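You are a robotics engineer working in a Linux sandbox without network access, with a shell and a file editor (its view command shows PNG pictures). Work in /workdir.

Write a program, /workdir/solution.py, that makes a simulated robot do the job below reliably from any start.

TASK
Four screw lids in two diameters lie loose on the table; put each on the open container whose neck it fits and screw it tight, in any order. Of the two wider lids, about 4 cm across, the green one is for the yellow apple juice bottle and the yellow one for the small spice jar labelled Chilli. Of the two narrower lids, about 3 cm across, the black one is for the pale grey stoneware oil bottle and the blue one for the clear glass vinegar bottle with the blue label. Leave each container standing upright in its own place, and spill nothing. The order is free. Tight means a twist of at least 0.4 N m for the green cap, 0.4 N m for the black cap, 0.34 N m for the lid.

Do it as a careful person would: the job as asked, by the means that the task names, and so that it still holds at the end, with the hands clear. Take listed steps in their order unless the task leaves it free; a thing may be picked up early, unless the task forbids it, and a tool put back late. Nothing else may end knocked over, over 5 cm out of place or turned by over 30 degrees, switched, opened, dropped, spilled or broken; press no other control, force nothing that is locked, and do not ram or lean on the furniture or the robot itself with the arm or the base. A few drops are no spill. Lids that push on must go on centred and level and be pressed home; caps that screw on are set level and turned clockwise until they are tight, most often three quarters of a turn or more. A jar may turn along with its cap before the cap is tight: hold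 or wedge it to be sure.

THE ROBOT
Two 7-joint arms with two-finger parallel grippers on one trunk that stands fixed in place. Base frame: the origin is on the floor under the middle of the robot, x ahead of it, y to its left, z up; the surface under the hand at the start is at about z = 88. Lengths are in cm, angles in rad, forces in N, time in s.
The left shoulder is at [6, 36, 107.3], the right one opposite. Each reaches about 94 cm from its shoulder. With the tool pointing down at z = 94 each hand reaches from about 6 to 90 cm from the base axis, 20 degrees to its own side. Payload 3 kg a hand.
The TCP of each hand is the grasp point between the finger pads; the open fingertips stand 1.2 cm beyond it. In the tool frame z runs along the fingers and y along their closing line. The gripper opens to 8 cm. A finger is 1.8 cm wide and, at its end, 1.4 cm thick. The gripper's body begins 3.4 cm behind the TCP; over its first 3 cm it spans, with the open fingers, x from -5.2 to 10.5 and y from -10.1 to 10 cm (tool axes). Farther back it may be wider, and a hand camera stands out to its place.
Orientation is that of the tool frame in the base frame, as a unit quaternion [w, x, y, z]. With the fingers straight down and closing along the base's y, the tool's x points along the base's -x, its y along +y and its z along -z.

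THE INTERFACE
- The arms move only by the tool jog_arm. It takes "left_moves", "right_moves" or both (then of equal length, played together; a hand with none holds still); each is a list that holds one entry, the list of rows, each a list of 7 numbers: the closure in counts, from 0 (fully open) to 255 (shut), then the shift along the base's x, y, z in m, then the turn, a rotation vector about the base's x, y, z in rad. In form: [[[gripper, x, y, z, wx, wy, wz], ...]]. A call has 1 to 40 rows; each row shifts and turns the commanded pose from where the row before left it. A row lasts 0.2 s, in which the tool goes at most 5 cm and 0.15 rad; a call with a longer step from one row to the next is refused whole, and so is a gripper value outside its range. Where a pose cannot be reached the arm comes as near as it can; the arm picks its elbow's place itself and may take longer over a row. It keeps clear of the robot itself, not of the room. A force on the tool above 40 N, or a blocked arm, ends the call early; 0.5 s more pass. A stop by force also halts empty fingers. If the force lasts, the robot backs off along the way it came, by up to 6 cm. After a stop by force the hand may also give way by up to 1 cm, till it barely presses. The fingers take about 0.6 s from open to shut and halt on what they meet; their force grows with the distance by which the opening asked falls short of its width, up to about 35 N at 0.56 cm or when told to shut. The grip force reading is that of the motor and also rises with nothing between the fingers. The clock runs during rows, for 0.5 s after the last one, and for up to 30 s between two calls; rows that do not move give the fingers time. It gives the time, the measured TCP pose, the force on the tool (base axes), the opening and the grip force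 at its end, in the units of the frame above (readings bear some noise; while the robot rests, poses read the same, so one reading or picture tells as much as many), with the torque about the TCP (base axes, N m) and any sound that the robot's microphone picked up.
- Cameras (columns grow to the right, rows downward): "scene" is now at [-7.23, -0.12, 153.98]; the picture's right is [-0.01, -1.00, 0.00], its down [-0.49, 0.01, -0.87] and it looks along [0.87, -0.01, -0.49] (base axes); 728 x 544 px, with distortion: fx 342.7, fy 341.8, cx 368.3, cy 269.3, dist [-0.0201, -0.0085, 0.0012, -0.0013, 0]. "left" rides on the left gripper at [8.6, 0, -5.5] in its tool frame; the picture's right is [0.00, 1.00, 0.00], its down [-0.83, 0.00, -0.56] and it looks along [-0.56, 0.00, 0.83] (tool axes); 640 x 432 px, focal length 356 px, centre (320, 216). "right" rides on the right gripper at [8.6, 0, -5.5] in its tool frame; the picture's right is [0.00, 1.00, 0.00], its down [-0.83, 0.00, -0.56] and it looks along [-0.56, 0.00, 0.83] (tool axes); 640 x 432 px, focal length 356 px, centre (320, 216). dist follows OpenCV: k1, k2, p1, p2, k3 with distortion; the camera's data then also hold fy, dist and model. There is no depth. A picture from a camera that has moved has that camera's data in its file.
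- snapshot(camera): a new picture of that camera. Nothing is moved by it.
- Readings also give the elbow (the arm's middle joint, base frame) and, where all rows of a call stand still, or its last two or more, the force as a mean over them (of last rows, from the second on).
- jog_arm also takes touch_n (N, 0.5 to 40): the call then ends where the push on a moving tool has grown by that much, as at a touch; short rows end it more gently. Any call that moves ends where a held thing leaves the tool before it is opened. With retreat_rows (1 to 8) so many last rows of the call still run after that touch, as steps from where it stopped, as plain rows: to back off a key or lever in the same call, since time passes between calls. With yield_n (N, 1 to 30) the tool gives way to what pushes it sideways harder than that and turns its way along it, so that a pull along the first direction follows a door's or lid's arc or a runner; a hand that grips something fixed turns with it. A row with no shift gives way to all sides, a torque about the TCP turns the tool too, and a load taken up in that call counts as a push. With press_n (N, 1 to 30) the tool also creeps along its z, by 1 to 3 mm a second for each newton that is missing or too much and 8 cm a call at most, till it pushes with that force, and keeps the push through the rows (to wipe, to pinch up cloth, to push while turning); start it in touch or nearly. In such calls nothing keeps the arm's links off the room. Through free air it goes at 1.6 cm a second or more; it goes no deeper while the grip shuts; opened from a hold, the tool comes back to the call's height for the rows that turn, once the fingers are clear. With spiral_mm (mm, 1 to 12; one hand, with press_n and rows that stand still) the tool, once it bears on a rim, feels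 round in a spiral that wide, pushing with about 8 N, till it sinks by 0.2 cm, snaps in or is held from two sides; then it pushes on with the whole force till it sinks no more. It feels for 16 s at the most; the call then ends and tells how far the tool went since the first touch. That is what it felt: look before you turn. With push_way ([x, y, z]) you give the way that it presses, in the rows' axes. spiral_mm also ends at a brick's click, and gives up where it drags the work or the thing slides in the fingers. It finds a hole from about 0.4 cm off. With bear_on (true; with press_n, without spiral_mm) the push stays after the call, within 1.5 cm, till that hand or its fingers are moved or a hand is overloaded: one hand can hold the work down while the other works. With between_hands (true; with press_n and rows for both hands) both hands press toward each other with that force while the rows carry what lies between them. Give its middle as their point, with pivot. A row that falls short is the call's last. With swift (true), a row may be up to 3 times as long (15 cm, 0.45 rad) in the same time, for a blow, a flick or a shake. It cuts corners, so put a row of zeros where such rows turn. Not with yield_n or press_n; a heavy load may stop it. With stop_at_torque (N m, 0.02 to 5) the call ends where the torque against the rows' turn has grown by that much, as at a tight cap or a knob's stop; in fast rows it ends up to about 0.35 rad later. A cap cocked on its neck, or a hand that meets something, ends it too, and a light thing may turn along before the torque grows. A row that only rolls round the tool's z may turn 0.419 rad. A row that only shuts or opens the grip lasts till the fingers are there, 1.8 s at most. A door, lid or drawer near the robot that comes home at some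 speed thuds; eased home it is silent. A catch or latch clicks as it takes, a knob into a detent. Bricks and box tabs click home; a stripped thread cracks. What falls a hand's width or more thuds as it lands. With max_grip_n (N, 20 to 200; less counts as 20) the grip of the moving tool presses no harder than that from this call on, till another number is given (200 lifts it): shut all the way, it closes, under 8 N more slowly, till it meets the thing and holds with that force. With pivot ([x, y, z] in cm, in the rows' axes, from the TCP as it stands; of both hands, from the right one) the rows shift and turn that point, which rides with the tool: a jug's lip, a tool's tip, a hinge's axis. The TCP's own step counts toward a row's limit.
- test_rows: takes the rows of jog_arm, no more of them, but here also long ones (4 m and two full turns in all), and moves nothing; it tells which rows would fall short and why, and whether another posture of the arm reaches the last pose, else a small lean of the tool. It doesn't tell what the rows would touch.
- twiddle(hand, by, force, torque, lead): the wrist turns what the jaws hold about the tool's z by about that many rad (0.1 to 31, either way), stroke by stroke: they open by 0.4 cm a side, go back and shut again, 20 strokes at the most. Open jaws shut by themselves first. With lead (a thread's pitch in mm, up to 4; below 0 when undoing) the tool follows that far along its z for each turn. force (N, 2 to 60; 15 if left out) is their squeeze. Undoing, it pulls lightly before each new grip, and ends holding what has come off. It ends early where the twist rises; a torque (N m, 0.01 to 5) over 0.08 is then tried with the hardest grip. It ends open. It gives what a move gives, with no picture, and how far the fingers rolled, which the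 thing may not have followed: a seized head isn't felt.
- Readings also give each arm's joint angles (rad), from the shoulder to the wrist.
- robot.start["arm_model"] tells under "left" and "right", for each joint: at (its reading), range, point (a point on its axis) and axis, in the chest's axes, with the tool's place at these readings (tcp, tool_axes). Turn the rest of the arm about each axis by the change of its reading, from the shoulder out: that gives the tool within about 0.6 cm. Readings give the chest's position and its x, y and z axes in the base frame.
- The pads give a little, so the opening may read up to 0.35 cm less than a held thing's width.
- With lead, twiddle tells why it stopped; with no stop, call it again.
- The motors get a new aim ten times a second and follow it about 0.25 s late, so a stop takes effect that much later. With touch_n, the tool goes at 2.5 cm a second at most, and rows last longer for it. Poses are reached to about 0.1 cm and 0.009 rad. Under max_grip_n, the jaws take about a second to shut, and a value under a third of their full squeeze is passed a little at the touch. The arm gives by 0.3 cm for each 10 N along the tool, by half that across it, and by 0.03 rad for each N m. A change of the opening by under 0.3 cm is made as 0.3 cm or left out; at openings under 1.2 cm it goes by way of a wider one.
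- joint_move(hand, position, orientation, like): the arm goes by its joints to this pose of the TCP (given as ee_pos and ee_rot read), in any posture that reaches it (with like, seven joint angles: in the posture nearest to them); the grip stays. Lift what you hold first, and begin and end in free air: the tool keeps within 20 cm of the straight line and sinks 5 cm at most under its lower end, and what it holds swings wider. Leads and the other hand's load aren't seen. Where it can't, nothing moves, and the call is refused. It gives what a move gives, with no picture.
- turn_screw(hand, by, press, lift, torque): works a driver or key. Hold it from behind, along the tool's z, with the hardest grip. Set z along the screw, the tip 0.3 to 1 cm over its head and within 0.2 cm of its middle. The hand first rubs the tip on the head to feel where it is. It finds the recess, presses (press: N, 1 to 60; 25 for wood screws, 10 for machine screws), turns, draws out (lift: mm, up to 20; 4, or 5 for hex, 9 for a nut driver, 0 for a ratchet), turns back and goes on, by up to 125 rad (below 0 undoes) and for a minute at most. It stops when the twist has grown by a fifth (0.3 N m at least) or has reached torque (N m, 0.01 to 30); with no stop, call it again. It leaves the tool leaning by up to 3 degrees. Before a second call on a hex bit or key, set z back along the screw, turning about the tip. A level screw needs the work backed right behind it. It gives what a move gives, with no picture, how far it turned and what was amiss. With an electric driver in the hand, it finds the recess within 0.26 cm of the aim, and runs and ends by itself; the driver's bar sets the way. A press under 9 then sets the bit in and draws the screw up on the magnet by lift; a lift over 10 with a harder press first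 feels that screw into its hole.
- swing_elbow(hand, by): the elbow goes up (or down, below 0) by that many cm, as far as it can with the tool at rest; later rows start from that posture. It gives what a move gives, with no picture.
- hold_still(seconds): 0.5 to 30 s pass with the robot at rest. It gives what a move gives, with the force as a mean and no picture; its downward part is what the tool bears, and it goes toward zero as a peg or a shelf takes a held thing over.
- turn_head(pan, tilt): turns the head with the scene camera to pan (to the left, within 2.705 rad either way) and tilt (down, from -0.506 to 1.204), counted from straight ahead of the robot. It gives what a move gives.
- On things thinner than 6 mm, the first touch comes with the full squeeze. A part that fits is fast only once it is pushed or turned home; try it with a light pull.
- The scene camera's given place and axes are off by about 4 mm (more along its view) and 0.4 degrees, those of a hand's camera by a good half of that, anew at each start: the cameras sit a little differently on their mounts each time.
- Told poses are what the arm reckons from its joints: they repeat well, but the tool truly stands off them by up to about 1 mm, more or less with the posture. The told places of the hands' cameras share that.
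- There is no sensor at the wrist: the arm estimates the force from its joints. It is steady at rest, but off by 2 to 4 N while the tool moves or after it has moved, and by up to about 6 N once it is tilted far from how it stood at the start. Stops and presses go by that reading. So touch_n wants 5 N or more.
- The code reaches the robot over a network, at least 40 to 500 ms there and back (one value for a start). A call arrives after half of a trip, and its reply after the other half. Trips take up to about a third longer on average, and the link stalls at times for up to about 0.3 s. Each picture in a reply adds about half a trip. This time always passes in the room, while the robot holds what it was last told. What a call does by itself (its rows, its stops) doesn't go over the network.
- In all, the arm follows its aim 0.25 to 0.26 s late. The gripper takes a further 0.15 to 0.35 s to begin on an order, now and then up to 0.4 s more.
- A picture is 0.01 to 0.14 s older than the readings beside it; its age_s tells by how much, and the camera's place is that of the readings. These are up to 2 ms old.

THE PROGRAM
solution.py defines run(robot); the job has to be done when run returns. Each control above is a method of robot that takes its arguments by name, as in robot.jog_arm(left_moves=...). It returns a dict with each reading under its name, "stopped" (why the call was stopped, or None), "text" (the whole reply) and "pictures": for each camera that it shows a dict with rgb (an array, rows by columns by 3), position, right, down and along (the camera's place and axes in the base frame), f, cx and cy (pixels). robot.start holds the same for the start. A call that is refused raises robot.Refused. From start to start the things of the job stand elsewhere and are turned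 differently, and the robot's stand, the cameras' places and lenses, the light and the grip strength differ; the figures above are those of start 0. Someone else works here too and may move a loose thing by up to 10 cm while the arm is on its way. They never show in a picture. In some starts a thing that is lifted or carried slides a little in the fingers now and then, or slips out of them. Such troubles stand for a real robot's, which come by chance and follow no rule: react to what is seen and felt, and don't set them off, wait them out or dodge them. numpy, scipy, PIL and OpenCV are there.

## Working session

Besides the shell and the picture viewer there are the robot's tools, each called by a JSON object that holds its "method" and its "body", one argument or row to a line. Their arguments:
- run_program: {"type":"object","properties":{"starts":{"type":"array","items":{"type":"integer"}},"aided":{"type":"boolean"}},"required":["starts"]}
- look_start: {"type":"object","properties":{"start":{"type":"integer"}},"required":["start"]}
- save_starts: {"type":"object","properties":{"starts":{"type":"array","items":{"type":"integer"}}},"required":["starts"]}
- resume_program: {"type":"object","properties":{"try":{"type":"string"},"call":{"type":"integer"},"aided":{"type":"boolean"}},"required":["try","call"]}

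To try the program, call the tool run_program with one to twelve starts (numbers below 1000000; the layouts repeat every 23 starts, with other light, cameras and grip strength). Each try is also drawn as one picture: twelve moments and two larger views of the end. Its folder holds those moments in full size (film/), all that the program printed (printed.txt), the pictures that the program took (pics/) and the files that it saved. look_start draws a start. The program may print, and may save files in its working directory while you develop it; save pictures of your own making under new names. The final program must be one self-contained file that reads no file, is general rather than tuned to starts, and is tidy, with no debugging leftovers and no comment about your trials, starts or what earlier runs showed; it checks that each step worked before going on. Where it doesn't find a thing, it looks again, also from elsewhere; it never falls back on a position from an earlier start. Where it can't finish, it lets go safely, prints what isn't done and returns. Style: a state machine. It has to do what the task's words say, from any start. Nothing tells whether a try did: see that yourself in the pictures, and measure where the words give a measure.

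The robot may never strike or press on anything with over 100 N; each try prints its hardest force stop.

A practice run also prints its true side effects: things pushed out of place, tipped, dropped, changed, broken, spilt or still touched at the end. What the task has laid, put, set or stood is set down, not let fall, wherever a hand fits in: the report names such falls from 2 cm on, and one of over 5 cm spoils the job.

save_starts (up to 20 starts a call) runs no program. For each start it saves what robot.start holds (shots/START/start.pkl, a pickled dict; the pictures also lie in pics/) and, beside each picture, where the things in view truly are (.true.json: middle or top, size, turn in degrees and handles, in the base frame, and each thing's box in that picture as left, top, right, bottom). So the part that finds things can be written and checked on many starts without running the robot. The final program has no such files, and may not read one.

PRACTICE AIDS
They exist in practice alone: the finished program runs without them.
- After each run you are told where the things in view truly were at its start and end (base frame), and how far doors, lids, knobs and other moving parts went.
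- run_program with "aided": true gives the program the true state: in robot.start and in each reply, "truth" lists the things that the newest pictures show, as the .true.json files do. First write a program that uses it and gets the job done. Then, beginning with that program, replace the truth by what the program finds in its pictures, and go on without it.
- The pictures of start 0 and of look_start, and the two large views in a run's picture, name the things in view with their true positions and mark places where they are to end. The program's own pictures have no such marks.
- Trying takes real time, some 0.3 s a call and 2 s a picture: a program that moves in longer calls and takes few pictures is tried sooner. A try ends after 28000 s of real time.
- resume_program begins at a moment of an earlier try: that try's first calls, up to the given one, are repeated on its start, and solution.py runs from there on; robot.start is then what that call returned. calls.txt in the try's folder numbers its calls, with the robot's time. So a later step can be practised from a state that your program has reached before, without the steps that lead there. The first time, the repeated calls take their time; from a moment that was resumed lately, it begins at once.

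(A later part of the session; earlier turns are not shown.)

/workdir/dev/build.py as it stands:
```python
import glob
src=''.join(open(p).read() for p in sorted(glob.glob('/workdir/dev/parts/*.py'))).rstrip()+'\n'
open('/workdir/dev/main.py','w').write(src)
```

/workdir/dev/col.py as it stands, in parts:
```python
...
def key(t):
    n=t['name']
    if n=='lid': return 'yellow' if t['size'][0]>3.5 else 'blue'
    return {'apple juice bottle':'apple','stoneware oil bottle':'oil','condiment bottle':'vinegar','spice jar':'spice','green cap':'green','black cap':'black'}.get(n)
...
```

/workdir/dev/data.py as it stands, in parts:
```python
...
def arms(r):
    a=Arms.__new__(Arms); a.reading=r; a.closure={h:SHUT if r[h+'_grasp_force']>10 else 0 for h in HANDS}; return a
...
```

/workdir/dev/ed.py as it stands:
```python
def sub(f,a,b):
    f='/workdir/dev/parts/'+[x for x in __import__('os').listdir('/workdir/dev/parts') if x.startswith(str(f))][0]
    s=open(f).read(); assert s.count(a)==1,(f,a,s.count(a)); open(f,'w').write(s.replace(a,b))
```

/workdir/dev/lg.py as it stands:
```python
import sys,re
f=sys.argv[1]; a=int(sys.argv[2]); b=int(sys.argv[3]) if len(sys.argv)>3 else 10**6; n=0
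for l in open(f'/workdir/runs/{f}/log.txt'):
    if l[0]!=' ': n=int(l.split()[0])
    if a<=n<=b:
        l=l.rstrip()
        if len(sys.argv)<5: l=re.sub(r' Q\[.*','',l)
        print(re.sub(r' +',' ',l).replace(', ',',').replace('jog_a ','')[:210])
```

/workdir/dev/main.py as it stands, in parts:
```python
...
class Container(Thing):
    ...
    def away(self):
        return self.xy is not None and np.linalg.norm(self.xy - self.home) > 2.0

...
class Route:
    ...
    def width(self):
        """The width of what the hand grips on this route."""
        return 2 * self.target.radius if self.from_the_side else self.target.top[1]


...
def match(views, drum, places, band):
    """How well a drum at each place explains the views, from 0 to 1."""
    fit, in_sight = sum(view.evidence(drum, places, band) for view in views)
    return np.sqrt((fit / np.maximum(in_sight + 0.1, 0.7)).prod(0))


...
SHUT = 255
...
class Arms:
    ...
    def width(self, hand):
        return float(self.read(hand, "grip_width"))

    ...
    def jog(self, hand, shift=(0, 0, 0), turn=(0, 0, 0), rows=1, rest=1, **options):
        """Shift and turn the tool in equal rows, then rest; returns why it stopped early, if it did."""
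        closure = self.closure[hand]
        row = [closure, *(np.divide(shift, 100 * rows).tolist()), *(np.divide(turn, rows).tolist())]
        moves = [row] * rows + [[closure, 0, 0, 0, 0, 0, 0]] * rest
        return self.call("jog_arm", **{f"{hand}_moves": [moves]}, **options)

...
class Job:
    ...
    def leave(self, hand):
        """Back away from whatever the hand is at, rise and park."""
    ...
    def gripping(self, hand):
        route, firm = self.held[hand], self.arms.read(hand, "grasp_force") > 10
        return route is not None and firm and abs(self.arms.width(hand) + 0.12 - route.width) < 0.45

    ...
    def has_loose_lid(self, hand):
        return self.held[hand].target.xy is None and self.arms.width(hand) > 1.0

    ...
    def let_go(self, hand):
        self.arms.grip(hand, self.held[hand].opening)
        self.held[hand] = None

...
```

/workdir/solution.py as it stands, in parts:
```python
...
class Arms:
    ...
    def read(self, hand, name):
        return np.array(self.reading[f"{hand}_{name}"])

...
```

View /workdir/out/a.png

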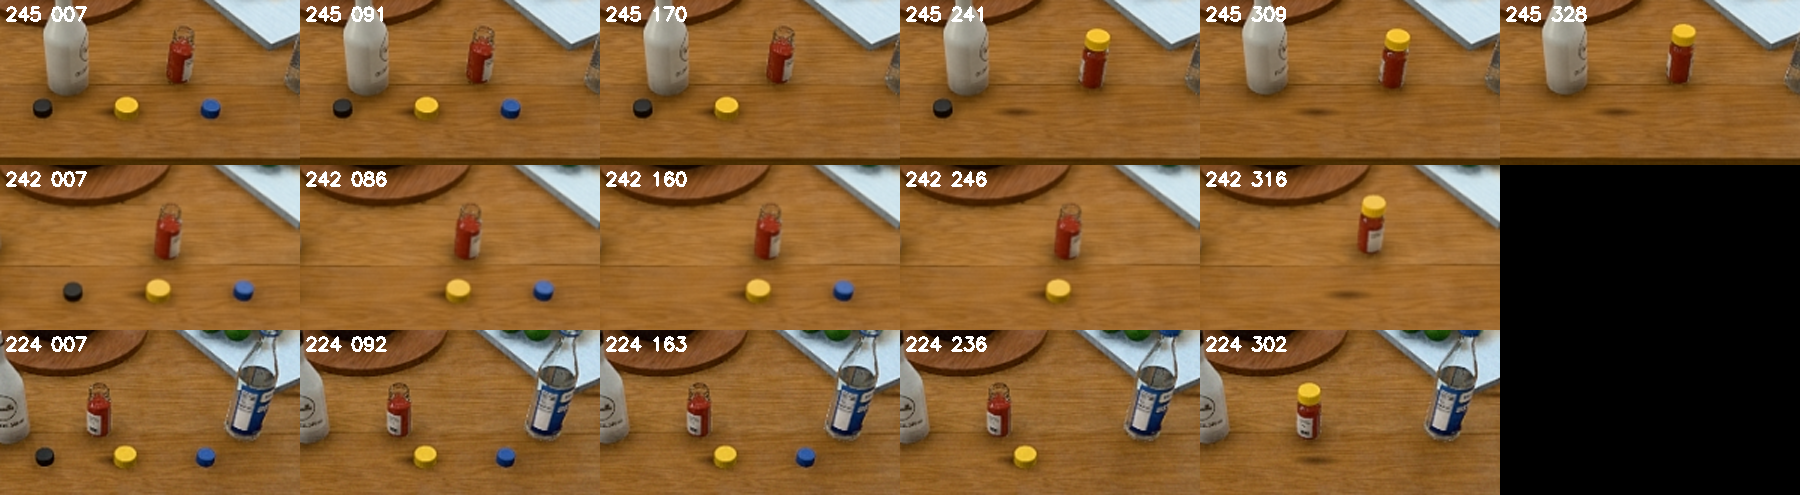

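```bash
cd /workdir/dev; python3 - <<'EOF'
import glob,re,numpy as np
for f in sorted(glob.glob('/workdir/runs/*/log.txt')):
    run=f.split('/')[-2]
    if int(run[:3])<17: continue
    pos={}; last=''
    for l in open(f):
        if l[0]!=' ': last=l; continue
        m=re.match(r' +(\w+) \[(.*)\] tilt (\d+) yaw (.*)',l)
        if m and m[1] in('spice','oil','apple','vinegar'):
            p=np.array(eval(m[2]));
            if m[1] in pos and 'carry' not in last and (np.linalg.norm(p-pos[m[1]])>0.6 or int(m[3])>2):
                if not ('release' in last and abs(p[2]-pos[m[1]][2])>0.5): print(run,m[1],(p-pos[m[1]]).round(1),'tilt',m[3],'|',re.sub(r' +',' ',last)[:110].strip())
            pos[m[1]]=p
EOF
```

```text
017_start101 apple [ 0.5 -0.4  0. ] tilt 0 | 396 t809 release jog_a r g0 n3 d[0. 0. 0.] w0.00 -> [39.59, 17.17, 96.28] F[-1.6, -0.4, -2.6] T-0.13 w8.0/0.1
017_start102 vinegar [-0.5 -0.6  0. ] tilt 0 | 303 t661 release jog_a l g0 n3 d[0. 0. 0.] w0.00 -> [47.08, -31.74, 96.28] F[-1.0, 0.4, -3.9] T0.22 w7.99/0.1
017_start111 apple [ 0.2 -0.7  0. ] tilt 0 | 137 t278 release jog_a r g0 n3 d[0. 0. 0.] w0.00 -> [53.59, 44.0, 96.37] F[0.8, 2.2, -0.8] T0.0 w8.0/0.0 Q[1.0
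017_start111 spice [0.3 0.8 0. ] tilt 0 | 268 t559 release jog_a l g0 n3 d[0. 0. 0.] w0.00 -> [56.55, 1.35, 93.63] F[-2.6, -3.9, 0.7] T0.32 w7.98/0.1 Q[
018_start103 vinegar [-0.3  0.6  0. ] tilt 0 | 179 t383 release jog_a r g0 n3 d[0. 0. 0.] w0.00 -> [52.05, -3.64, 96.35] F[-1.6, 0.4, -1.7] T-0.26 w8.01/0.1
018_start103 spice [ 1.9 -0.3  0. ] tilt 0 | 292 t612 release jog_a r g0 n3 d[0. 0. 0.] w0.00 -> [51.55, -23.07, 93.74] F[-1.2, 1.0, -0.8] T-0.43 w8.01/0.1
018_start103 spice [-0.2  0.9  0. ] tilt 0 | 503 t999 release jog_a r g67 n3 d[0. 0. 0.] w0.00 -> [51.53, -21.7, 98.36] F[-2.9, -0.5, 0.5] T-0.01 w5.94/0.0
019_start103 vinegar [-0.1 -0.9  0. ] tilt 0 | 341 t782 release jog_a r g0 n3 d[0. 0. 0.] w0.00 -> [52.02, -3.82, 96.3] F[-1.7, 0.6, -0.3] T-0.3 w8.01/0.0 Q[
020_start115 oil [ 0.  -0.7  0.1] tilt 0 | 64 t137 release jog_a l g0 n3 d[0. 0. 0.] w0.00 -> [64.38, 5.23, 96.2] F[-3.2, 0.2, 2.6] T0.25 w7.99/0.2 Q[-0.
020_start122 apple [-0.5 -0.4  0. ] tilt 0 | 72 t178 release jog_a l g0 n3 d[0. 0. 0.] w0.00 -> [50.08, 17.68, 96.34] F[1.9, 0.4, 0.2] T-0.08 w8.0/0.1 Q[1.
022_start125 vinegar [-0.7  0.3 -0.1] tilt 0 | 271 t579 release jog_a r g0 n3 d[0. 0. 0.] w0.00 -> [58.87, -20.18, 96.29] F[-1.4, 0.3, 5.4] T-0.37 w8.0/0.1 Q
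022_start127 spice [-0.7  0.3  0. ] tilt 0 | 254 t586 release jog_a r g0 n3 d[0. 0. 0.] w0.00 -> [59.92, -11.43, 93.67] F[0.2, 4.6, -0.7] T-0.39 w8.02/0.0
022_start131 vinegar [-0.8  0.   0.1] tilt 0 | 63 t132 release jog_a l g0 n3 d[0. 0. 0.] w0.00 -> [55.39, -32.64, 96.25] F[1.8, -0.6, -2.2] T-0.08 w7.95/0.0
022_start134 spice [0.2 1.4 0. ] tilt 0 | 273 t685 release jog_a l g0 n3 d[0. 0. 0.] w0.00 -> [56.39, 1.34, 93.69] F[-1.6, 1.2, 0.7] T-0.17 w8.0/0.1 Q[1
033_start223 spice [ 0.8 -1.5 -0.1] tilt 0 | 293 t672 release jog_a r g0 n3 d[0. 0. 0.] w0.00 -> [55.82, -2.01, 93.64] F[-4.0, -2.2, -0.5] T0.01 w7.98/0.1
036_start245 vinegar [0.2 0.6 0. ] tilt 0 | 129 t286 release jog_a l g0 n3 d[0. 0. 0.] w0.00 -> [61.48, -35.15, 96.26] F[-0.6, 0.8, -0.8] T0.45 w7.99/0.0
```

```bash
cd /workdir/dev; python3 lg.py 033_start223 280 298 | grep -v "# tw"; echo; python3 lg.py 022_start134 264 276| grep -v "# tw"; echo;  python3 lg.py 018_start103 283 294| grep -v "# tw"
```

```text
280 t651 screw l g255 n3 d[0. 0. 0.] w0.00 -> [55.97,-2.02,98.57] F[-1.2,-0.5,0.8] T0.11 w3.8/29.7 | [55.77,-2.02,93.64] F[-3.3,-1.2,-0.3] T0.05 
281 t652 screw l g255 n17 d[ 0. 0. -0.06] w-1.10 {'stop_at_torque': 0.35} -> [55.97,-2.03,98.57] F[-1.5,-0.1,0.0] T-0.08 w3.8/30.0 | [55.82,-2.02,93.64] F[-2.5,-1.7,-0.9] T0.23 stopped in row 3 (left hand): the
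282 t654 tighten l g67 n3 d[0. 0. 0.] w0.00 -> [55.97,-2.03,98.57] F[-0.9,-1.1,-0.3] T0.1 w5.93/0.1 | [55.81,-2.02,93.64] F[-3.7,-1.8,-1.1] T0.09 
283 t655 tighten l g67 n2 d[ 0. -0. -0.06] w0.07 -> [55.96,-1.99,98.46] F[-0.4,-0.6,-0.2] T0.12 w5.93/0.1 | [55.8,-2.01,93.64] F[-4.0,-1.5,-1.2] T0.07 
284 t657 tighten l g255 n3 d[0. 0. 0.] w0.00 -> [55.97,-1.99,98.46] F[-0.5,-0.7,-0.5] T0.12 w3.8/29.8 | [55.8,-2.01,93.64] F[-4.1,-1.2,-1.2] T0.09 
285 t658 tighten l g255 n3 d[0. 0. 0.] w-0.08 -> [56.01,-2.03,98.45] F[-2.6,0.8,1.0] T0.65 w3.8/30.5 | [55.85,-2.05,93.65] F[-2.6,-1.0,-1.0] T-0.43 
286 t659 tighten l g255 n3 d[0. 0. 0.] w-0.08 -> [56.01,-2.04,98.45] F[-1.5,0.5,-2.2] T0.66 w3.8/29.7 | [55.84,-2.05,93.66] F[-2.8,-1.4,-0.9] T-0.54 
287 t660 tighten l g255 n3 d[0. 0. 0.] w-0.08 -> [56.02,-2.06,98.45] F[-2.4,0.4,0.6] T0.74 w3.8/29.2 | [55.85,-2.04,93.65] F[-2.6,-1.4,-1.1] T-0.58 
288 t661 tighten l g255 n3 d[0. 0. 0.] w-0.08 -> [56.05,-2.06,98.44] F[-1.1,-0.3,0.7] T1.02 w3.8/29.7 | [55.84,-2.05,93.65] F[-2.2,-1.3,-1.4] T-0.87 
289 t663 release l g67 n3 d[0. 0. 0.] w0.00 -> [56.03,-2.09,98.49] F[-1.4,-0.4,0.8] T0.11 w5.89/0.2 | [55.8,-2.01,93.65] F[-4.4,-1.3,-1.4] T-0.01 
290 t666 release l g67 n16 d[ 0. 0. 21.51] w0.32 -> [56.0,-2.07,119.94] F[-1.0,0.7,1.5] T0.16 w5.89/0.1 | [55.81,-2.02,93.65] F[-4.2,-1.7,-1.0] T-0.05 
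291 t668 release joint l -> [50.64,20.6,129.47] F[0.3,-1.0,0.3] T0.05 w5.89/0.1 | [55.81,-1.99,93.64] F[-3.9,-1.7,-1.2] T0.0 
292 t670 release joint l -> [36.1,38.2,131.88] F[-0.9,0.3,2.0] T0.03 w5.89/0.0 | [55.8,-1.98,93.64] F[-4.1,-2.0,-0.3] T0.0 
293 t672 release r g0 n3 d[0. 0. 0.] w0.00 -> [55.82,-2.01,93.64] F[-4.0,-2.2,-0.5] T0.01 w7.98/0.1 
 spice [56.9,-3.5,93.0] tilt 0 yaw 80.0
 yellow [56.9,-3.5,97.4] tilt 0 yaw -179.0
294 t674 release r g0 n10 d[-7.03 -2.29 0. ] w0.00 -> [48.79,-4.32,93.66] F[-3.3,-0.5,-1.0] T-0.08 w7.98/0.0 
295 t675 release r g0 n2 d[ 0.14 -0.43 -0.02] w0.02 -> [48.94,-4.72,93.64] F[-3.1,-2.9,-1.0] T0.14 w7.98/0.0 
296 t680 release r g0 n20 d[-0.01 -0.03 28.36] w-0.00 -> [48.96,-4.7,121.99] F[-1.0,-1.1,1.5] T0.05 w7.98/0.1 
297 t682 release joint r -> [51.85,-38.17,129.54] F[0.6,-2.1,0.6] T0.21 w7.98/0.1 
298 t685 release joint r -> [36.15,-38.19,131.91] F[0.7,-0.1,0.5] T0.02 w7.98/0.0 

264 t665 tighten r g255 n3 d[0. 0. 0.] w-0.08 -> [56.67,1.36,98.35] F[-2.9,0.6,0.7] T0.56 w3.81/26.7 | [56.39,1.33,93.68] F[-2.5,1.7,1.6] T-0.97 
265 t667 tighten r g255 n3 d[0. 0. 0.] w-0.08 -> [56.67,1.36,98.35] F[-1.4,1.4,-0.8] T0.44 w3.81/27.0 | [56.39,1.34,93.68] F[-2.9,2.0,1.0] T-0.67 
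266 t668 tighten r g255 n3 d[0. 0. 0.] w-0.08 -> [56.62,1.38,98.34] F[-1.6,1.3,-1.2] T0.34 w3.81/26.8 | [56.43,1.34,93.68] F[-0.1,0.9,1.3] T-0.76 
267 t670 tighten r g255 n3 d[0. 0. 0.] w-0.08 -> [56.57,1.42,98.34] F[-4.3,-1.1,0.9] T0.49 w3.81/26.8 | [56.5,1.36,93.69] F[1.0,2.5,0.7] T-0.97 
268 t671 tighten r g255 n3 d[0. 0. 0.] w-0.08 -> [56.58,1.42,98.33] F[-4.1,-1.3,-0.2] T0.74 w3.81/27.2 | [56.5,1.36,93.69] F[1.6,1.9,0.5] T-1.04 
269 t673 release r g67 n3 d[0. 0. 0.] w0.00 -> [56.7,1.4,98.32] F[-1.1,-2.5,-0.2] T0.0 w5.91/0.1 | [56.4,1.35,93.68] F[-0.2,1.5,0.2] T-0.33 
270 t677 release r g67 n16 d[ 0. 0. 21.68] w0.00 -> [56.66,1.34,120.1] F[0.0,-1.7,0.7] T-0.11 w5.91/0.0 | [56.39,1.34,93.68] F[-0.8,1.1,0.3] T-0.31 
271 t680 release joint r -> [51.01,-19.78,130.34] F[-1.9,1.0,0.6] T0.13 w5.91/0.0 | [56.4,1.31,93.68] F[-0.3,2.6,0.0] T-0.36 
272 t683 release joint r -> [36.2,-38.18,131.86] F[-1.5,-1.6,0.0] T0.05 w5.91/0.2 | [56.39,1.34,93.69] F[-2.3,1.2,0.7] T-0.19 
273 t685 release l g0 n3 d[0. 0. 0.] w0.00 -> [56.39,1.34,93.69] F[-1.6,1.2,0.7] T-0.17 w8.0/0.1 
 spice [57.0,2.6,93.0] tilt 0 yaw -71.0
 yellow [57.0,2.6,97.5] tilt 0 yaw 163.0
274 t688 release l g0 n10 d[-7.27 0.72 0.01] w0.00 -> [49.1,2.08,93.67] F[-1.0,2.1,0.5] T-0.35 w8.0/0.1 
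275 t693 release l g0 n20 d[ 0.01 -0.4 28.33] w0.02 -> [49.09,1.66,122.01] F[-0.8,2.1,1.2] T-0.34 w8.0/0.0 
276 t695 release joint l -> [50.36,34.6,126.98] F[-0.8,-0.7,0.5] T0.02 w8.0/0.0 

283 t590 hold:spice r g255 n3 d[0. 0. 0.] w0.00 -> [51.58,-23.05,93.74] F[-1.9,1.5,0.3] T-0.36 w4.2/30.0 
284 t591 resume l g67 n3 d[0. 0. 0.] w0.00 -> [36.19,38.14,131.84] F[-0.5,-1.9,-0.3] T0.16 w5.94/0.1 | [51.58,-23.05,93.74] F[-1.9,1.4,0.2] T-0.37 
285 t594 resume joint l -> [55.76,16.56,131.19] F[-0.4,-0.3,-0.3] T0.22 w5.94/0.2 | [51.56,-23.08,93.74] F[-1.5,0.5,-0.1] T-0.26 
286 t597 resume joint l -> [51.76,-21.83,120.04] F[-0.5,0.0,-0.7] T0.26 w5.94/0.0 | [51.56,-23.08,93.74] F[-2.3,-0.5,0.7] T-0.32 
287 t602 resume l g67 n18 d[ -0.09 -0.06 -15.05] w-0.00 -> [51.48,-21.87,104.86] F[0.6,0.1,-0.7] T0.14 w5.94/0.1 | [51.56,-23.06,93.74] F[-2.5,0.1,0.8] T-0.41 
288 snap left resume:spice
289 t605 release l g67 n12 d[ 0. 0. 15.14] w0.00 -> [51.44,-21.89,120.02] F[-0.2,-0.6,-0.1] T0.03 w5.94/0.1 | [51.56,-23.06,93.74] F[-2.9,0.2,0.9] T-0.4 
290 t608 release joint l -> [55.36,16.16,131.56] F[-1.4,-1.3,-1.7] T0.26 w5.94/0.1 | [51.55,-23.07,93.74] F[0.0,1.1,-0.9] T-0.28 
291 t610 release joint l -> [36.25,38.2,131.81] F[-0.7,-1.8,-0.1] T0.23 w5.94/0.0 | [51.54,-23.07,93.74] F[-1.7,1.0,-0.8] T-0.42 
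292 t612 release r g0 n3 d[0. 0. 0.] w0.00 -> [51.55,-23.07,93.74] F[-1.2,1.0,-0.8] T-0.43 w8.01/0.1 
 spice [53.7,-22.5,93.0] tilt 0 yaw -55.0
 yellow [53.7,-22.5,97.7] tilt 0 yaw -177.0
293 t614 release r g0 n9 d[-1.4 -6.27 0. ] w0.00 -> [50.11,-29.27,93.73] F[1.0,1.3,0.4] T-0.04 w8.01/0.1 
294 t619 release r g0 n20 d[-0.13 -0.03 28.27] w-0.00 -> [49.94,-29.36,122.08] F[-0.2,0.1,-0.3] T-0.3 w8.01/0.0 
```

```bash
cd /workdir/dev; cat > probe.py <<'EOF'
import sys; sys.path.insert(0,'/workdir/dev')
import numpy as np
from col import key
def run(robot):
    hand,thing,seq=eval(open('/workdir/dev/mode.txt').read())
    r=robot.snapshot(camera='scene'); r=robot.hold_still(seconds=0.5); w=r[hand+'_grip_width']
    def show(n,r): print(n,r[hand+'_grip_width'],r[hand+'_grasp_force'],r[hand+'_ft_force'],[(t['centre'],t['tilt'],t['yaw']) for t in r['truth'] if key(t)==thing])
    show('start',r)
    for call in seq:
        rows=[[int(round(255*(1-min(w+d,8)/8))),0,0,0,0,0,0] for d in call]
        r=robot.jog_arm(**{hand+'_moves':[rows]}); show(call,r)
EOF
cp probe.py ../solution.py; echo "('right','spice',[[9,9,9]])" > mode.txt; sed -n 290,294p ../runs/033_start223/calls.txt
```

```text
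290 666.5 s jog_arm
291 668.3 s joint_move
292 670.1 s joint_move
293 671.9 s jog_arm
294 674.4 s jog_arm
```

{"method": "resume_program", "body": {
  "try": "runs/033_start223",
  "call": 292,
  "aided": true
}}

```text
start 223: the program ran to its end; ended at 673 s after 3 calls; force stops 0; side effects: juice bottle was pushed out of place; picture: runs/037_start223/film.png
truly, at the start (base frame, cm): apple juice bottle middle [46.1, 44.1, 97.9], turned 157.0 degrees; stoneware oil bottle middle [56.5, 23.1, 98.6], turned -92.0 degrees; condiment bottle middle [55.4, -33.0, 99.6], turned -124.0 degrees; spice jar middle [44.6, 16.2, 93.0], turned 90.0 degrees; green cap middle [50.0, 30.0, 88.8], turned -90.0 degrees; lid middle [50.0, -13.0, 88.9], turned -90.0 degrees; lid middle [50.0, 1.0, 88.9], turned -90.0 degrees; black cap middle [50.0, 15.0, 88.8], turned -90.0 degrees
truly, at the end (base frame, cm): apple juice bottle middle [59.0, 13.2, 97.9], turned 147.0 degrees; stoneware oil bottle middle [56.5, 23.0, 98.6], turned -91.0 degrees; spice jar middle [57.0, -3.5, 93.0], turned 78.0 degrees; lid middle [57.0, -3.5, 97.4], turned 179.0 degrees; green cap middle [59.0, 13.2, 107.4], turned -158.0 degrees; black cap middle [56.5, 23.0, 108.9], turned 40.0 degrees; pitted cherry middle [87.0, 13.4, 91.6], turned 37.0 degrees; pitted cherry middle [86.4, 15.7, 91.6], turned 9.0 degrees; lime middle [88.4, -19.2, 92.5], turned -92.0 degrees; lime middle [85.0, -24.4, 92.4], turned -87.0 degrees; pitted cherry middle [89.2, 15.2, 91.6], turned -40.0 degrees; pitted cherry middle [88.7, 18.0, 91.6], turned -64.0 degrees; pitted cherry middle [91.8, 16.9, 91.7], turned -120.0 degrees; pitted cherry middle [90.7, 19.4, 91.6], turned -142.0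 degrees; black pan middle [98.4, 7.6, 95.4], turned -52.0 degrees; round wooden board middle [99.5, 11.3, 89.0], turned -23.0 degrees
start 4.18 29.2 [-4.1, -2.0, -0.6] [([56.1, -1.9, 93.0], 0, 89.0)]
[9, 9, 9] 7.98 0.1 [-4.1, -2.2, -0.5] [([57.0, -3.5, 93.0], 0, 78.0)]
```

```bash
cd /workdir/dev; echo "('right','spice',[[-0.2],[0.1],[0.4],[0.8],[9,9]])" > mode.txt
```

```text
(no output)
```

{"method": "resume_program", "body": {
  "try": "runs/033_start223",
  "call": 292,
  "aided": true
}}

```text
start 223: the program ran to its end; ended at 678 s after 7 calls; force stops 0; side effects: juice bottle was pushed out of place; picture: runs/038_start223/film.png
truly, at the start (base frame, cm): apple juice bottle middle [46.1, 44.1, 97.9], turned 157.0 degrees; stoneware oil bottle middle [56.5, 23.1, 98.6], turned -92.0 degrees; condiment bottle middle [55.4, -33.0, 99.6], turned -124.0 degrees; spice jar middle [44.6, 16.2, 93.0], turned 90.0 degrees; green cap middle [50.0, 30.0, 88.8], turned -90.0 degrees; lid middle [50.0, -13.0, 88.9], turned -90.0 degrees; lid middle [50.0, 1.0, 88.9], turned -90.0 degrees; black cap middle [50.0, 15.0, 88.8], turned -90.0 degrees
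truly, at the end (base frame, cm): apple juice bottle middle [59.0, 13.2, 97.9], turned 147.0 degrees; stoneware oil bottle middle [56.5, 23.0, 98.6], turned -91.0 degrees; condiment bottle middle [55.3, -32.8, 99.6], turned -131.0 degrees; spice jar middle [56.2, -2.1, 93.0], turned 87.0 degrees; lid middle [56.2, -2.1, 97.4], turned -172.0 degrees; green cap middle [59.0, 13.2, 107.4], turned -158.0 degrees; black cap middle [56.5, 23.0, 108.9], turned 40.0 degrees; pitted cherry middle [87.0, 13.4, 91.6], turned 37.0 degrees; lid middle [55.3, -32.8, 110.7], turned 92.0 degrees; pitted cherry middle [86.4, 15.7, 91.6], turned 9.0 degrees; lime middle [88.4, -19.2, 92.5], turned -92.0 degrees; lime middle [85.0, -24.4, 92.4], turned -87.0 degrees; pitted cherry middle [86.5, 18.5, 91.6], turned 70.0 degrees; pitted cherry middle [89.2, 15.2, 91.6], turned -40.0 degrees; pitted cherry middle [88.7, 18.0, 91.6], turned -64.0 degrees; pitted cherry middle [88.2, 20.7, 91.6], turned -13.0 degrees
start 4.18 29.2 [-4.1, -2.0, -0.6] [([56.1, -1.9, 93.0], 0, 89.0)]
[-0.2] 4.18 18.8 [-4.1, -2.2, -0.5] [([56.0, -1.9, 93.0], 0, 89.0)]
[0.1] 4.29 0.2 [-3.5, -2.4, -0.6] [([56.1, -1.9, 93.0], 0, 87.0)]
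[0.4] 4.6 0.2 [-3.7, -2.2, -0.7] [([56.2, -2.1, 93.0], 0, 87.0)]
[0.8] 4.98 0.1 [-3.6, -2.2, -0.7] [([56.2, -2.1, 93.0], 0, 87.0)]
[9, 9] 7.98 0.1 [-3.7, -2.2, -0.7] [([56.2, -2.1, 93.0], 0, 87.0)]
```

```bash
cd /workdir/dev; echo "('right','spice',[[-0.2,-0.2,0.1,0.1,0.4,0.4],[9,9,9]])" > mode.txt
```

```text
(no output)
```

{"method": "resume_program", "body": {
  "try": "runs/033_start223",
  "call": 292,
  "aided": true
}}

```text
start 223: the program ran to its end; ended at 676 s after 4 calls; force stops 0; side effects: juice bottle was pushed out of place; picture: runs/039_start223/film.png
truly, at the start (base frame, cm): apple juice bottle middle [46.1, 44.1, 97.9], turned 157.0 degrees; stoneware oil bottle middle [56.5, 23.1, 98.6], turned -92.0 degrees; condiment bottle middle [55.4, -33.0, 99.6], turned -124.0 degrees; spice jar middle [44.6, 16.2, 93.0], turned 90.0 degrees; green cap middle [50.0, 30.0, 88.8], turned -90.0 degrees; lid middle [50.0, -13.0, 88.9], turned -90.0 degrees; lid middle [50.0, 1.0, 88.9], turned -90.0 degrees; black cap middle [50.0, 15.0, 88.8], turned -90.0 degrees
truly, at the end (base frame, cm): apple juice bottle middle [59.0, 13.2, 97.9], turned 147.0 degrees; stoneware oil bottle middle [56.5, 23.0, 98.6], turned -91.0 degrees; condiment bottle middle [55.3, -32.8, 99.6], turned -131.0 degrees; spice jar middle [56.2, -2.1, 93.0], turned 87.0 degrees; lid middle [56.2, -2.1, 97.4], turned -171.0 degrees; green cap middle [59.0, 13.2, 107.4], turned -158.0 degrees; black cap middle [56.5, 23.0, 108.9], turned 40.0 degrees; pitted cherry middle [87.0, 13.4, 91.6], turned 37.0 degrees; lid middle [55.3, -32.8, 110.7], turned 92.0 degrees; pitted cherry middle [86.4, 15.7, 91.6], turned 9.0 degrees; lime middle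 [88.4, -19.2, 92.5], turned -92.0 degrees; lime middle [85.0, -24.4, 92.4], turned -87.0 degrees; pitted cherry middle [86.5, 18.5, 91.6], turned 70.0 degrees; pitted cherry middle [89.2, 15.2, 91.6], turned -40.0 degrees; pitted cherry middle [88.7, 18.0, 91.6], turned -64.0 degrees; pitted cherry middle [88.2, 20.7, 91.6], turned -13.0 degrees
start 4.18 29.2 [-4.1, -2.0, -0.6] [([56.1, -1.9, 93.0], 0, 89.0)]
[-0.2, -0.2, 0.1, 0.1, 0.4, 0.4] 4.6 0.1 [-3.4, -2.3, -0.3] [([56.2, -2.1, 93.0], 0, 87.0)]
[9, 9, 9] 7.98 0.0 [-3.4, -2.2, -0.4] [([56.2, -2.1, 93.0], 0, 87.0)]
```

```bash
cd /workdir/dev; cat > /tmp/e.py <<'EOF'
from ed import sub
sub(60, '''class Arms:
''', '''def closure_for(opening):
    return int(round(SHUT * (1 - np.clip(opening, 0, 8) / 8)))


class Arms:
''')
sub(60, '''        self.closure[hand] = int(round(SHUT * (1 - min(opening, 8.0) / 8)))
        self.jog(hand, rest=2)
        return self.width(hand)
''', '''        self.closure[hand] = closure_for(opening)
        self.jog(hand, rest=2)

    def slacken(self, hand):
        """Ease a grip by degrees, so that what it held does not spring away."""
        openings = self.width(hand) + np.repeat((-0.2, 0.1, 0.4), 2)
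        self.call("jog_arm", **{f"{hand}_moves": [[[closure_for(each), 0, 0, 0, 0, 0, 0] for each in openings]]})
''')
sub(60, '''        """Set the fingers to an opening; returns the width that they come to."""''', '''        """Set the fingers to an opening."""''')
sub(70, '''            if route and not self.has_loose_lid(hand):
                self.let_go(hand)
            self.leave(hand)
''', '''            if route and not self.has_loose_lid(hand):
                if self.gripping(hand):
                    self.arms.slacken(hand)
                self.let_go(hand)
            self.leave(hand)
''')
sub(40, '''np.linalg.norm(spot - here) < 2 or''', '''np.linalg.norm(spot - here) < 3 or''')
EOF
PYTHONPATH=. python3 /tmp/e.py; python3 build.py; grep -n "arms.grip(\|self.grip(" main.py; awk 'length>120' main.py; python3 -m pyflakes main.py 2>/dev/null; cp aided2_sol.py ../solution.py
```

```text
1255:        self.arms.grip(hand, route.opening)
1265:        self.arms.grip(route.hand, 0)
1283:        self.arms.grip(hand, self.held[hand].opening)
1398:        self.arms.grip(take.hand, take.opening)
1416:        self.arms.grip(hand, route.opening)
```

{"method": "run_program", "body": {
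  "starts": [244,243,223,214],
  "aided": true
}}

```text
start 244: the program ran to its end; ended at 874 s after 404 calls; force stops 0; side effects: none; picture: runs/040_start244/film.png
truly, at the start (base frame, cm): apple juice bottle middle [59.6, 33.1, 97.9], turned 143.0 degrees; stoneware oil bottle middle [54.9, 12.3, 98.6], turned 74.0 degrees; condiment bottle middle [63.1, -21.6, 99.6], turned -35.0 degrees; spice jar middle [56.4, -1.1, 93.0], turned -94.0 degrees; green cap middle [55.0, 20.0, 88.8], turned -90.0 degrees; black cap middle [55.0, 5.0, 88.8], turned -90.0 degrees
truly, at the end (base frame, cm): apple juice bottle middle [59.4, 32.9, 97.9], turned 141.0 degrees; stoneware oil bottle middle [55.0, 12.0, 98.6], turned 74.0 degrees; condiment bottle middle [63.1, -21.6, 99.6], turned -35.0 degrees; spice jar middle [56.6, -1.0, 93.0], turned -96.0 degrees; green cap middle [59.4, 32.9, 107.4], turned -87.0 degrees; lid middle [63.1, -21.6, 110.7], turned 88.0 degrees; black cap middle [55.0, 12.0, 108.8], turned 75.0 degrees

start 243: the program ran to its end; ended at 583 s after 269 calls; force stops 0; side effects: none; picture: runs/040_start243/film.png
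truly, at the start (base frame, cm): apple juice bottle middle [46.7, 41.2, 97.9], turned 175.0 degrees; stoneware oil bottle middle [56.2, 15.7, 98.6], turned 21.0 degrees; condiment bottle middle [40.2, -30.2, 99.6], turned -14.0 degrees; spice jar middle [51.6, -2.6, 93.0], turned 117.0 degrees; green cap middle [45.0, 25.0, 88.8], turned -90.0 degrees; black cap middle [45.0, 10.0, 88.8], turned -90.0 degrees; lid middle [45.0, -4.0, 88.9], turned -90.0 degrees
truly, at the end (base frame, cm): apple juice bottle middle [46.7, 41.2, 97.9], turned 175.0 degrees; stoneware oil bottle middle [56.2, 15.7, 98.6], turned 21.0 degrees; condiment bottle middle [40.1, -30.3, 99.6], turned -14.0 degrees; spice jar middle [51.6, -2.5, 93.0], turned 117.0 degrees; lid middle [40.1, -30.3, 110.7], turned -30.0 degrees; green cap middle [46.7, 41.2, 107.4], turned -88.0 degrees; black cap middle [56.2, 15.7, 108.8], turned 114.0 degrees

start 223: the program ran to its end; ended at 806 s after 351 calls; force stops 0; side effects: none; picture: runs/040_start223/film.png
truly, at the start (base frame, cm): apple juice bottle middle [46.1, 44.1, 97.9], turned 157.0 degrees; stoneware oil bottle middle [56.5, 23.1, 98.6], turned -92.0 degrees; condiment bottle middle [55.4, -33.0, 99.6], turned -124.0 degrees; spice jar middle [44.6, 16.2, 93.0], turned 90.0 degrees; green cap middle [50.0, 30.0, 88.8], turned -90.0 degrees; lid middle [50.0, -13.0, 88.9], turned -90.0 degrees; lid middle [50.0, 1.0, 88.9], turned -90.0 degrees; black cap middle [50.0, 15.0, 88.8], turned -90.0 degrees
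truly, at the end (base frame, cm): apple juice bottle middle [46.1, 44.1, 97.9], turned 150.0 degrees; stoneware oil bottle middle [56.5, 23.1, 98.6], turned -92.0 degrees; condiment bottle middle [55.3, -33.1, 99.6], turned -130.0 degrees; spice jar middle [44.8, 16.0, 93.0], turned 81.0 degrees; green cap middle [46.1, 44.1, 107.3], turned -101.0 degrees; lid middle [55.3, -33.1, 110.7], turned 95.0 degrees; black cap middle [56.5, 23.1, 108.8], turned 38.0 degrees; lid middle [44.8, 16.0, 97.4], turned -110.0 degrees

start 214: the program ran to its end; ended at 720 s after 308 calls; force stops 0; side effects: none; picture: runs/040_start214/film.png
truly, at the start (base frame, cm): apple juice bottle middle [50.2, 17.3, 97.9], turned -87.0 degrees; stoneware oil bottle middle [59.0, 10.0, 98.6], turned -90.0 degrees; condiment bottle middle [46.6, -26.6, 99.6], turned -3.0 degrees; spice jar middle [52.1, -1.7, 93.0], turned 123.0 degrees; green cap middle [45.0, 25.0, 88.8], turned -90.0 degrees; lid middle [45.0, -18.0, 88.9], turned -90.0 degrees; black cap middle [45.0, 10.0, 88.8], turned -90.0 degrees; lid middle [45.0, -4.0, 88.9], turned -90.0 degrees; red cherry middle [71.1, 36.7, 89.6], turned -149.0 degrees; red cherry middle [70.5, 39.3, 89.6], turned 160.0 degrees; red cherry middle [73.4, 35.4, 89.6], turned -90.0 degrees; lime middle [80.0, -29.4, 92.4], turned -87.0 degrees; red cherry middle [73.5, 38.4, 89.6], turned -100.0 degrees; white cherry bowl middle [73.5, 38.5, 90.1], turned -90.0 degrees; lime middle [83.4, -24.2, 92.5], turned -92.0 degrees; red cherry middle [72.3, 41.3, 89.6], turned 110.0 degrees
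truly, at the end (base frame, cm): apple juice bottle middle [50.1, 17.1, 97.9], turned -89.0 degrees; stoneware oil bottle middle [59.0, 9.8, 98.6], turned -95.0 degrees; condiment bottle middle [46.6, -26.6, 99.6], turned -3.0 degrees; spice jar middle [51.9, -1.8, 93.0], turned 123.0 degrees; lid middle [46.6, -26.6, 110.7], turned -90.0 degrees; green cap middle [50.1, 17.1, 107.3], turned 34.0 degrees; black cap middle [59.0, 9.8, 108.9], turned 3.0 degrees
```

```bash
cd /workdir/dev; cp main.py ../solution.py; diff main_v034.py main.py; grep -n -i "open(\|truth\|debug\|start [0-9]\|trial" main.py
```

```text
657c657
<             if np.linalg.norm(spot - here) < 2 or not self.ways(thing, spot):
---
>             if np.linalg.norm(spot - here) < 3 or not self.ways(thing, spot):
723c723
<     "juice": ((40, 68), (0.2, 0.62), (0.6, 9)),
---
>     "juice": ((40, 68), (0.2, 0.7), (0.6, 9)),
728a729
> TABLE_BRIGHTNESS = 0.6             # at the standard exposure
739a741,751
> def develop(raw):
>     """A smoothed picture at the standard exposure, with the colour restored to over-exposed yellows."""
>     red, green, blue = cv2.split(cv2.GaussianBlur(raw.astype(np.float32) / 255, (0, 0), 0.8))
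>     blue = np.where(green > 0.96, np.clip(green - 1.7 * (green - blue), 0, blue), blue)
>     red = np.where(red > 0.96, np.maximum(red, green + 0.4 * (green - blue)), red)
>     rgb = cv2.merge([red, green, blue])
>     hue, saturation, value = cv2.split(cv2.cvtColor(rgb, cv2.COLOR_RGB2HSV))
>     wood = (abs(hue - 31) < 7) & (saturation > 0.5)
>     return rgb * float(TABLE_BRIGHTNESS / np.percentile(value[wood], 60)) if wood.sum() > 2000 else rgb
> 
> 
747c759
<         self.rgb = cv2.GaussianBlur(picture["rgb"].astype(np.float32) / 255, (0, 0), 0.8)
---
>         self.rgb = develop(picture["rgb"])
749,751c761
<         wood = (abs(hue - 31) < 7) & (saturation > 0.5)
<         brightness = np.percentile(value[wood], 60) if wood.sum() > 2000 else 0.6
<         self.channels = ((hue + 60) % 360 - 60, saturation, value / brightness)
---
>         self.channels = ((hue + 60) % 360 - 60, saturation, value / TABLE_BRIGHTNESS)
965a976,979
> def closure_for(opening):
>     return int(round(SHUT * (1 - np.clip(opening, 0, 8) / 8)))
> 
> 
1035,1036c1049,1050
<         """Set the fingers to an opening; returns the width that they come to."""
<         self.closure[hand] = int(round(SHUT * (1 - min(opening, 8.0) / 8)))
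---
>         """Set the fingers to an opening."""
>         self.closure[hand] = closure_for(opening)
1038c1052,1056
<         return self.width(hand)
---
> 
>     def slacken(self, hand):
>         """Ease a grip by degrees, so that what it held does not spring away."""
>         openings = self.width(hand) + np.repeat((-0.2, 0.1, 0.4), 2)
>         self.call("jog_arm", **{f"{hand}_moves": [[[closure_for(each), 0, 0, 0, 0, 0, 0] for each in openings]]})
1175c1193,1194
<         if score < SPOTTED or np.linalg.norm(xy - thing.xy) > IN_PLACE + 0.3 * self.container.failures:
---
>         leniency = 1 + 0.25 * self.container.failures
>         if score < SPOTTED / leniency ** 2 or np.linalg.norm(xy - thing.xy) > IN_PLACE * leniency:
1474a1494,1495
>                 if self.gripping(hand):
>                     self.arms.slacken(hand)
```

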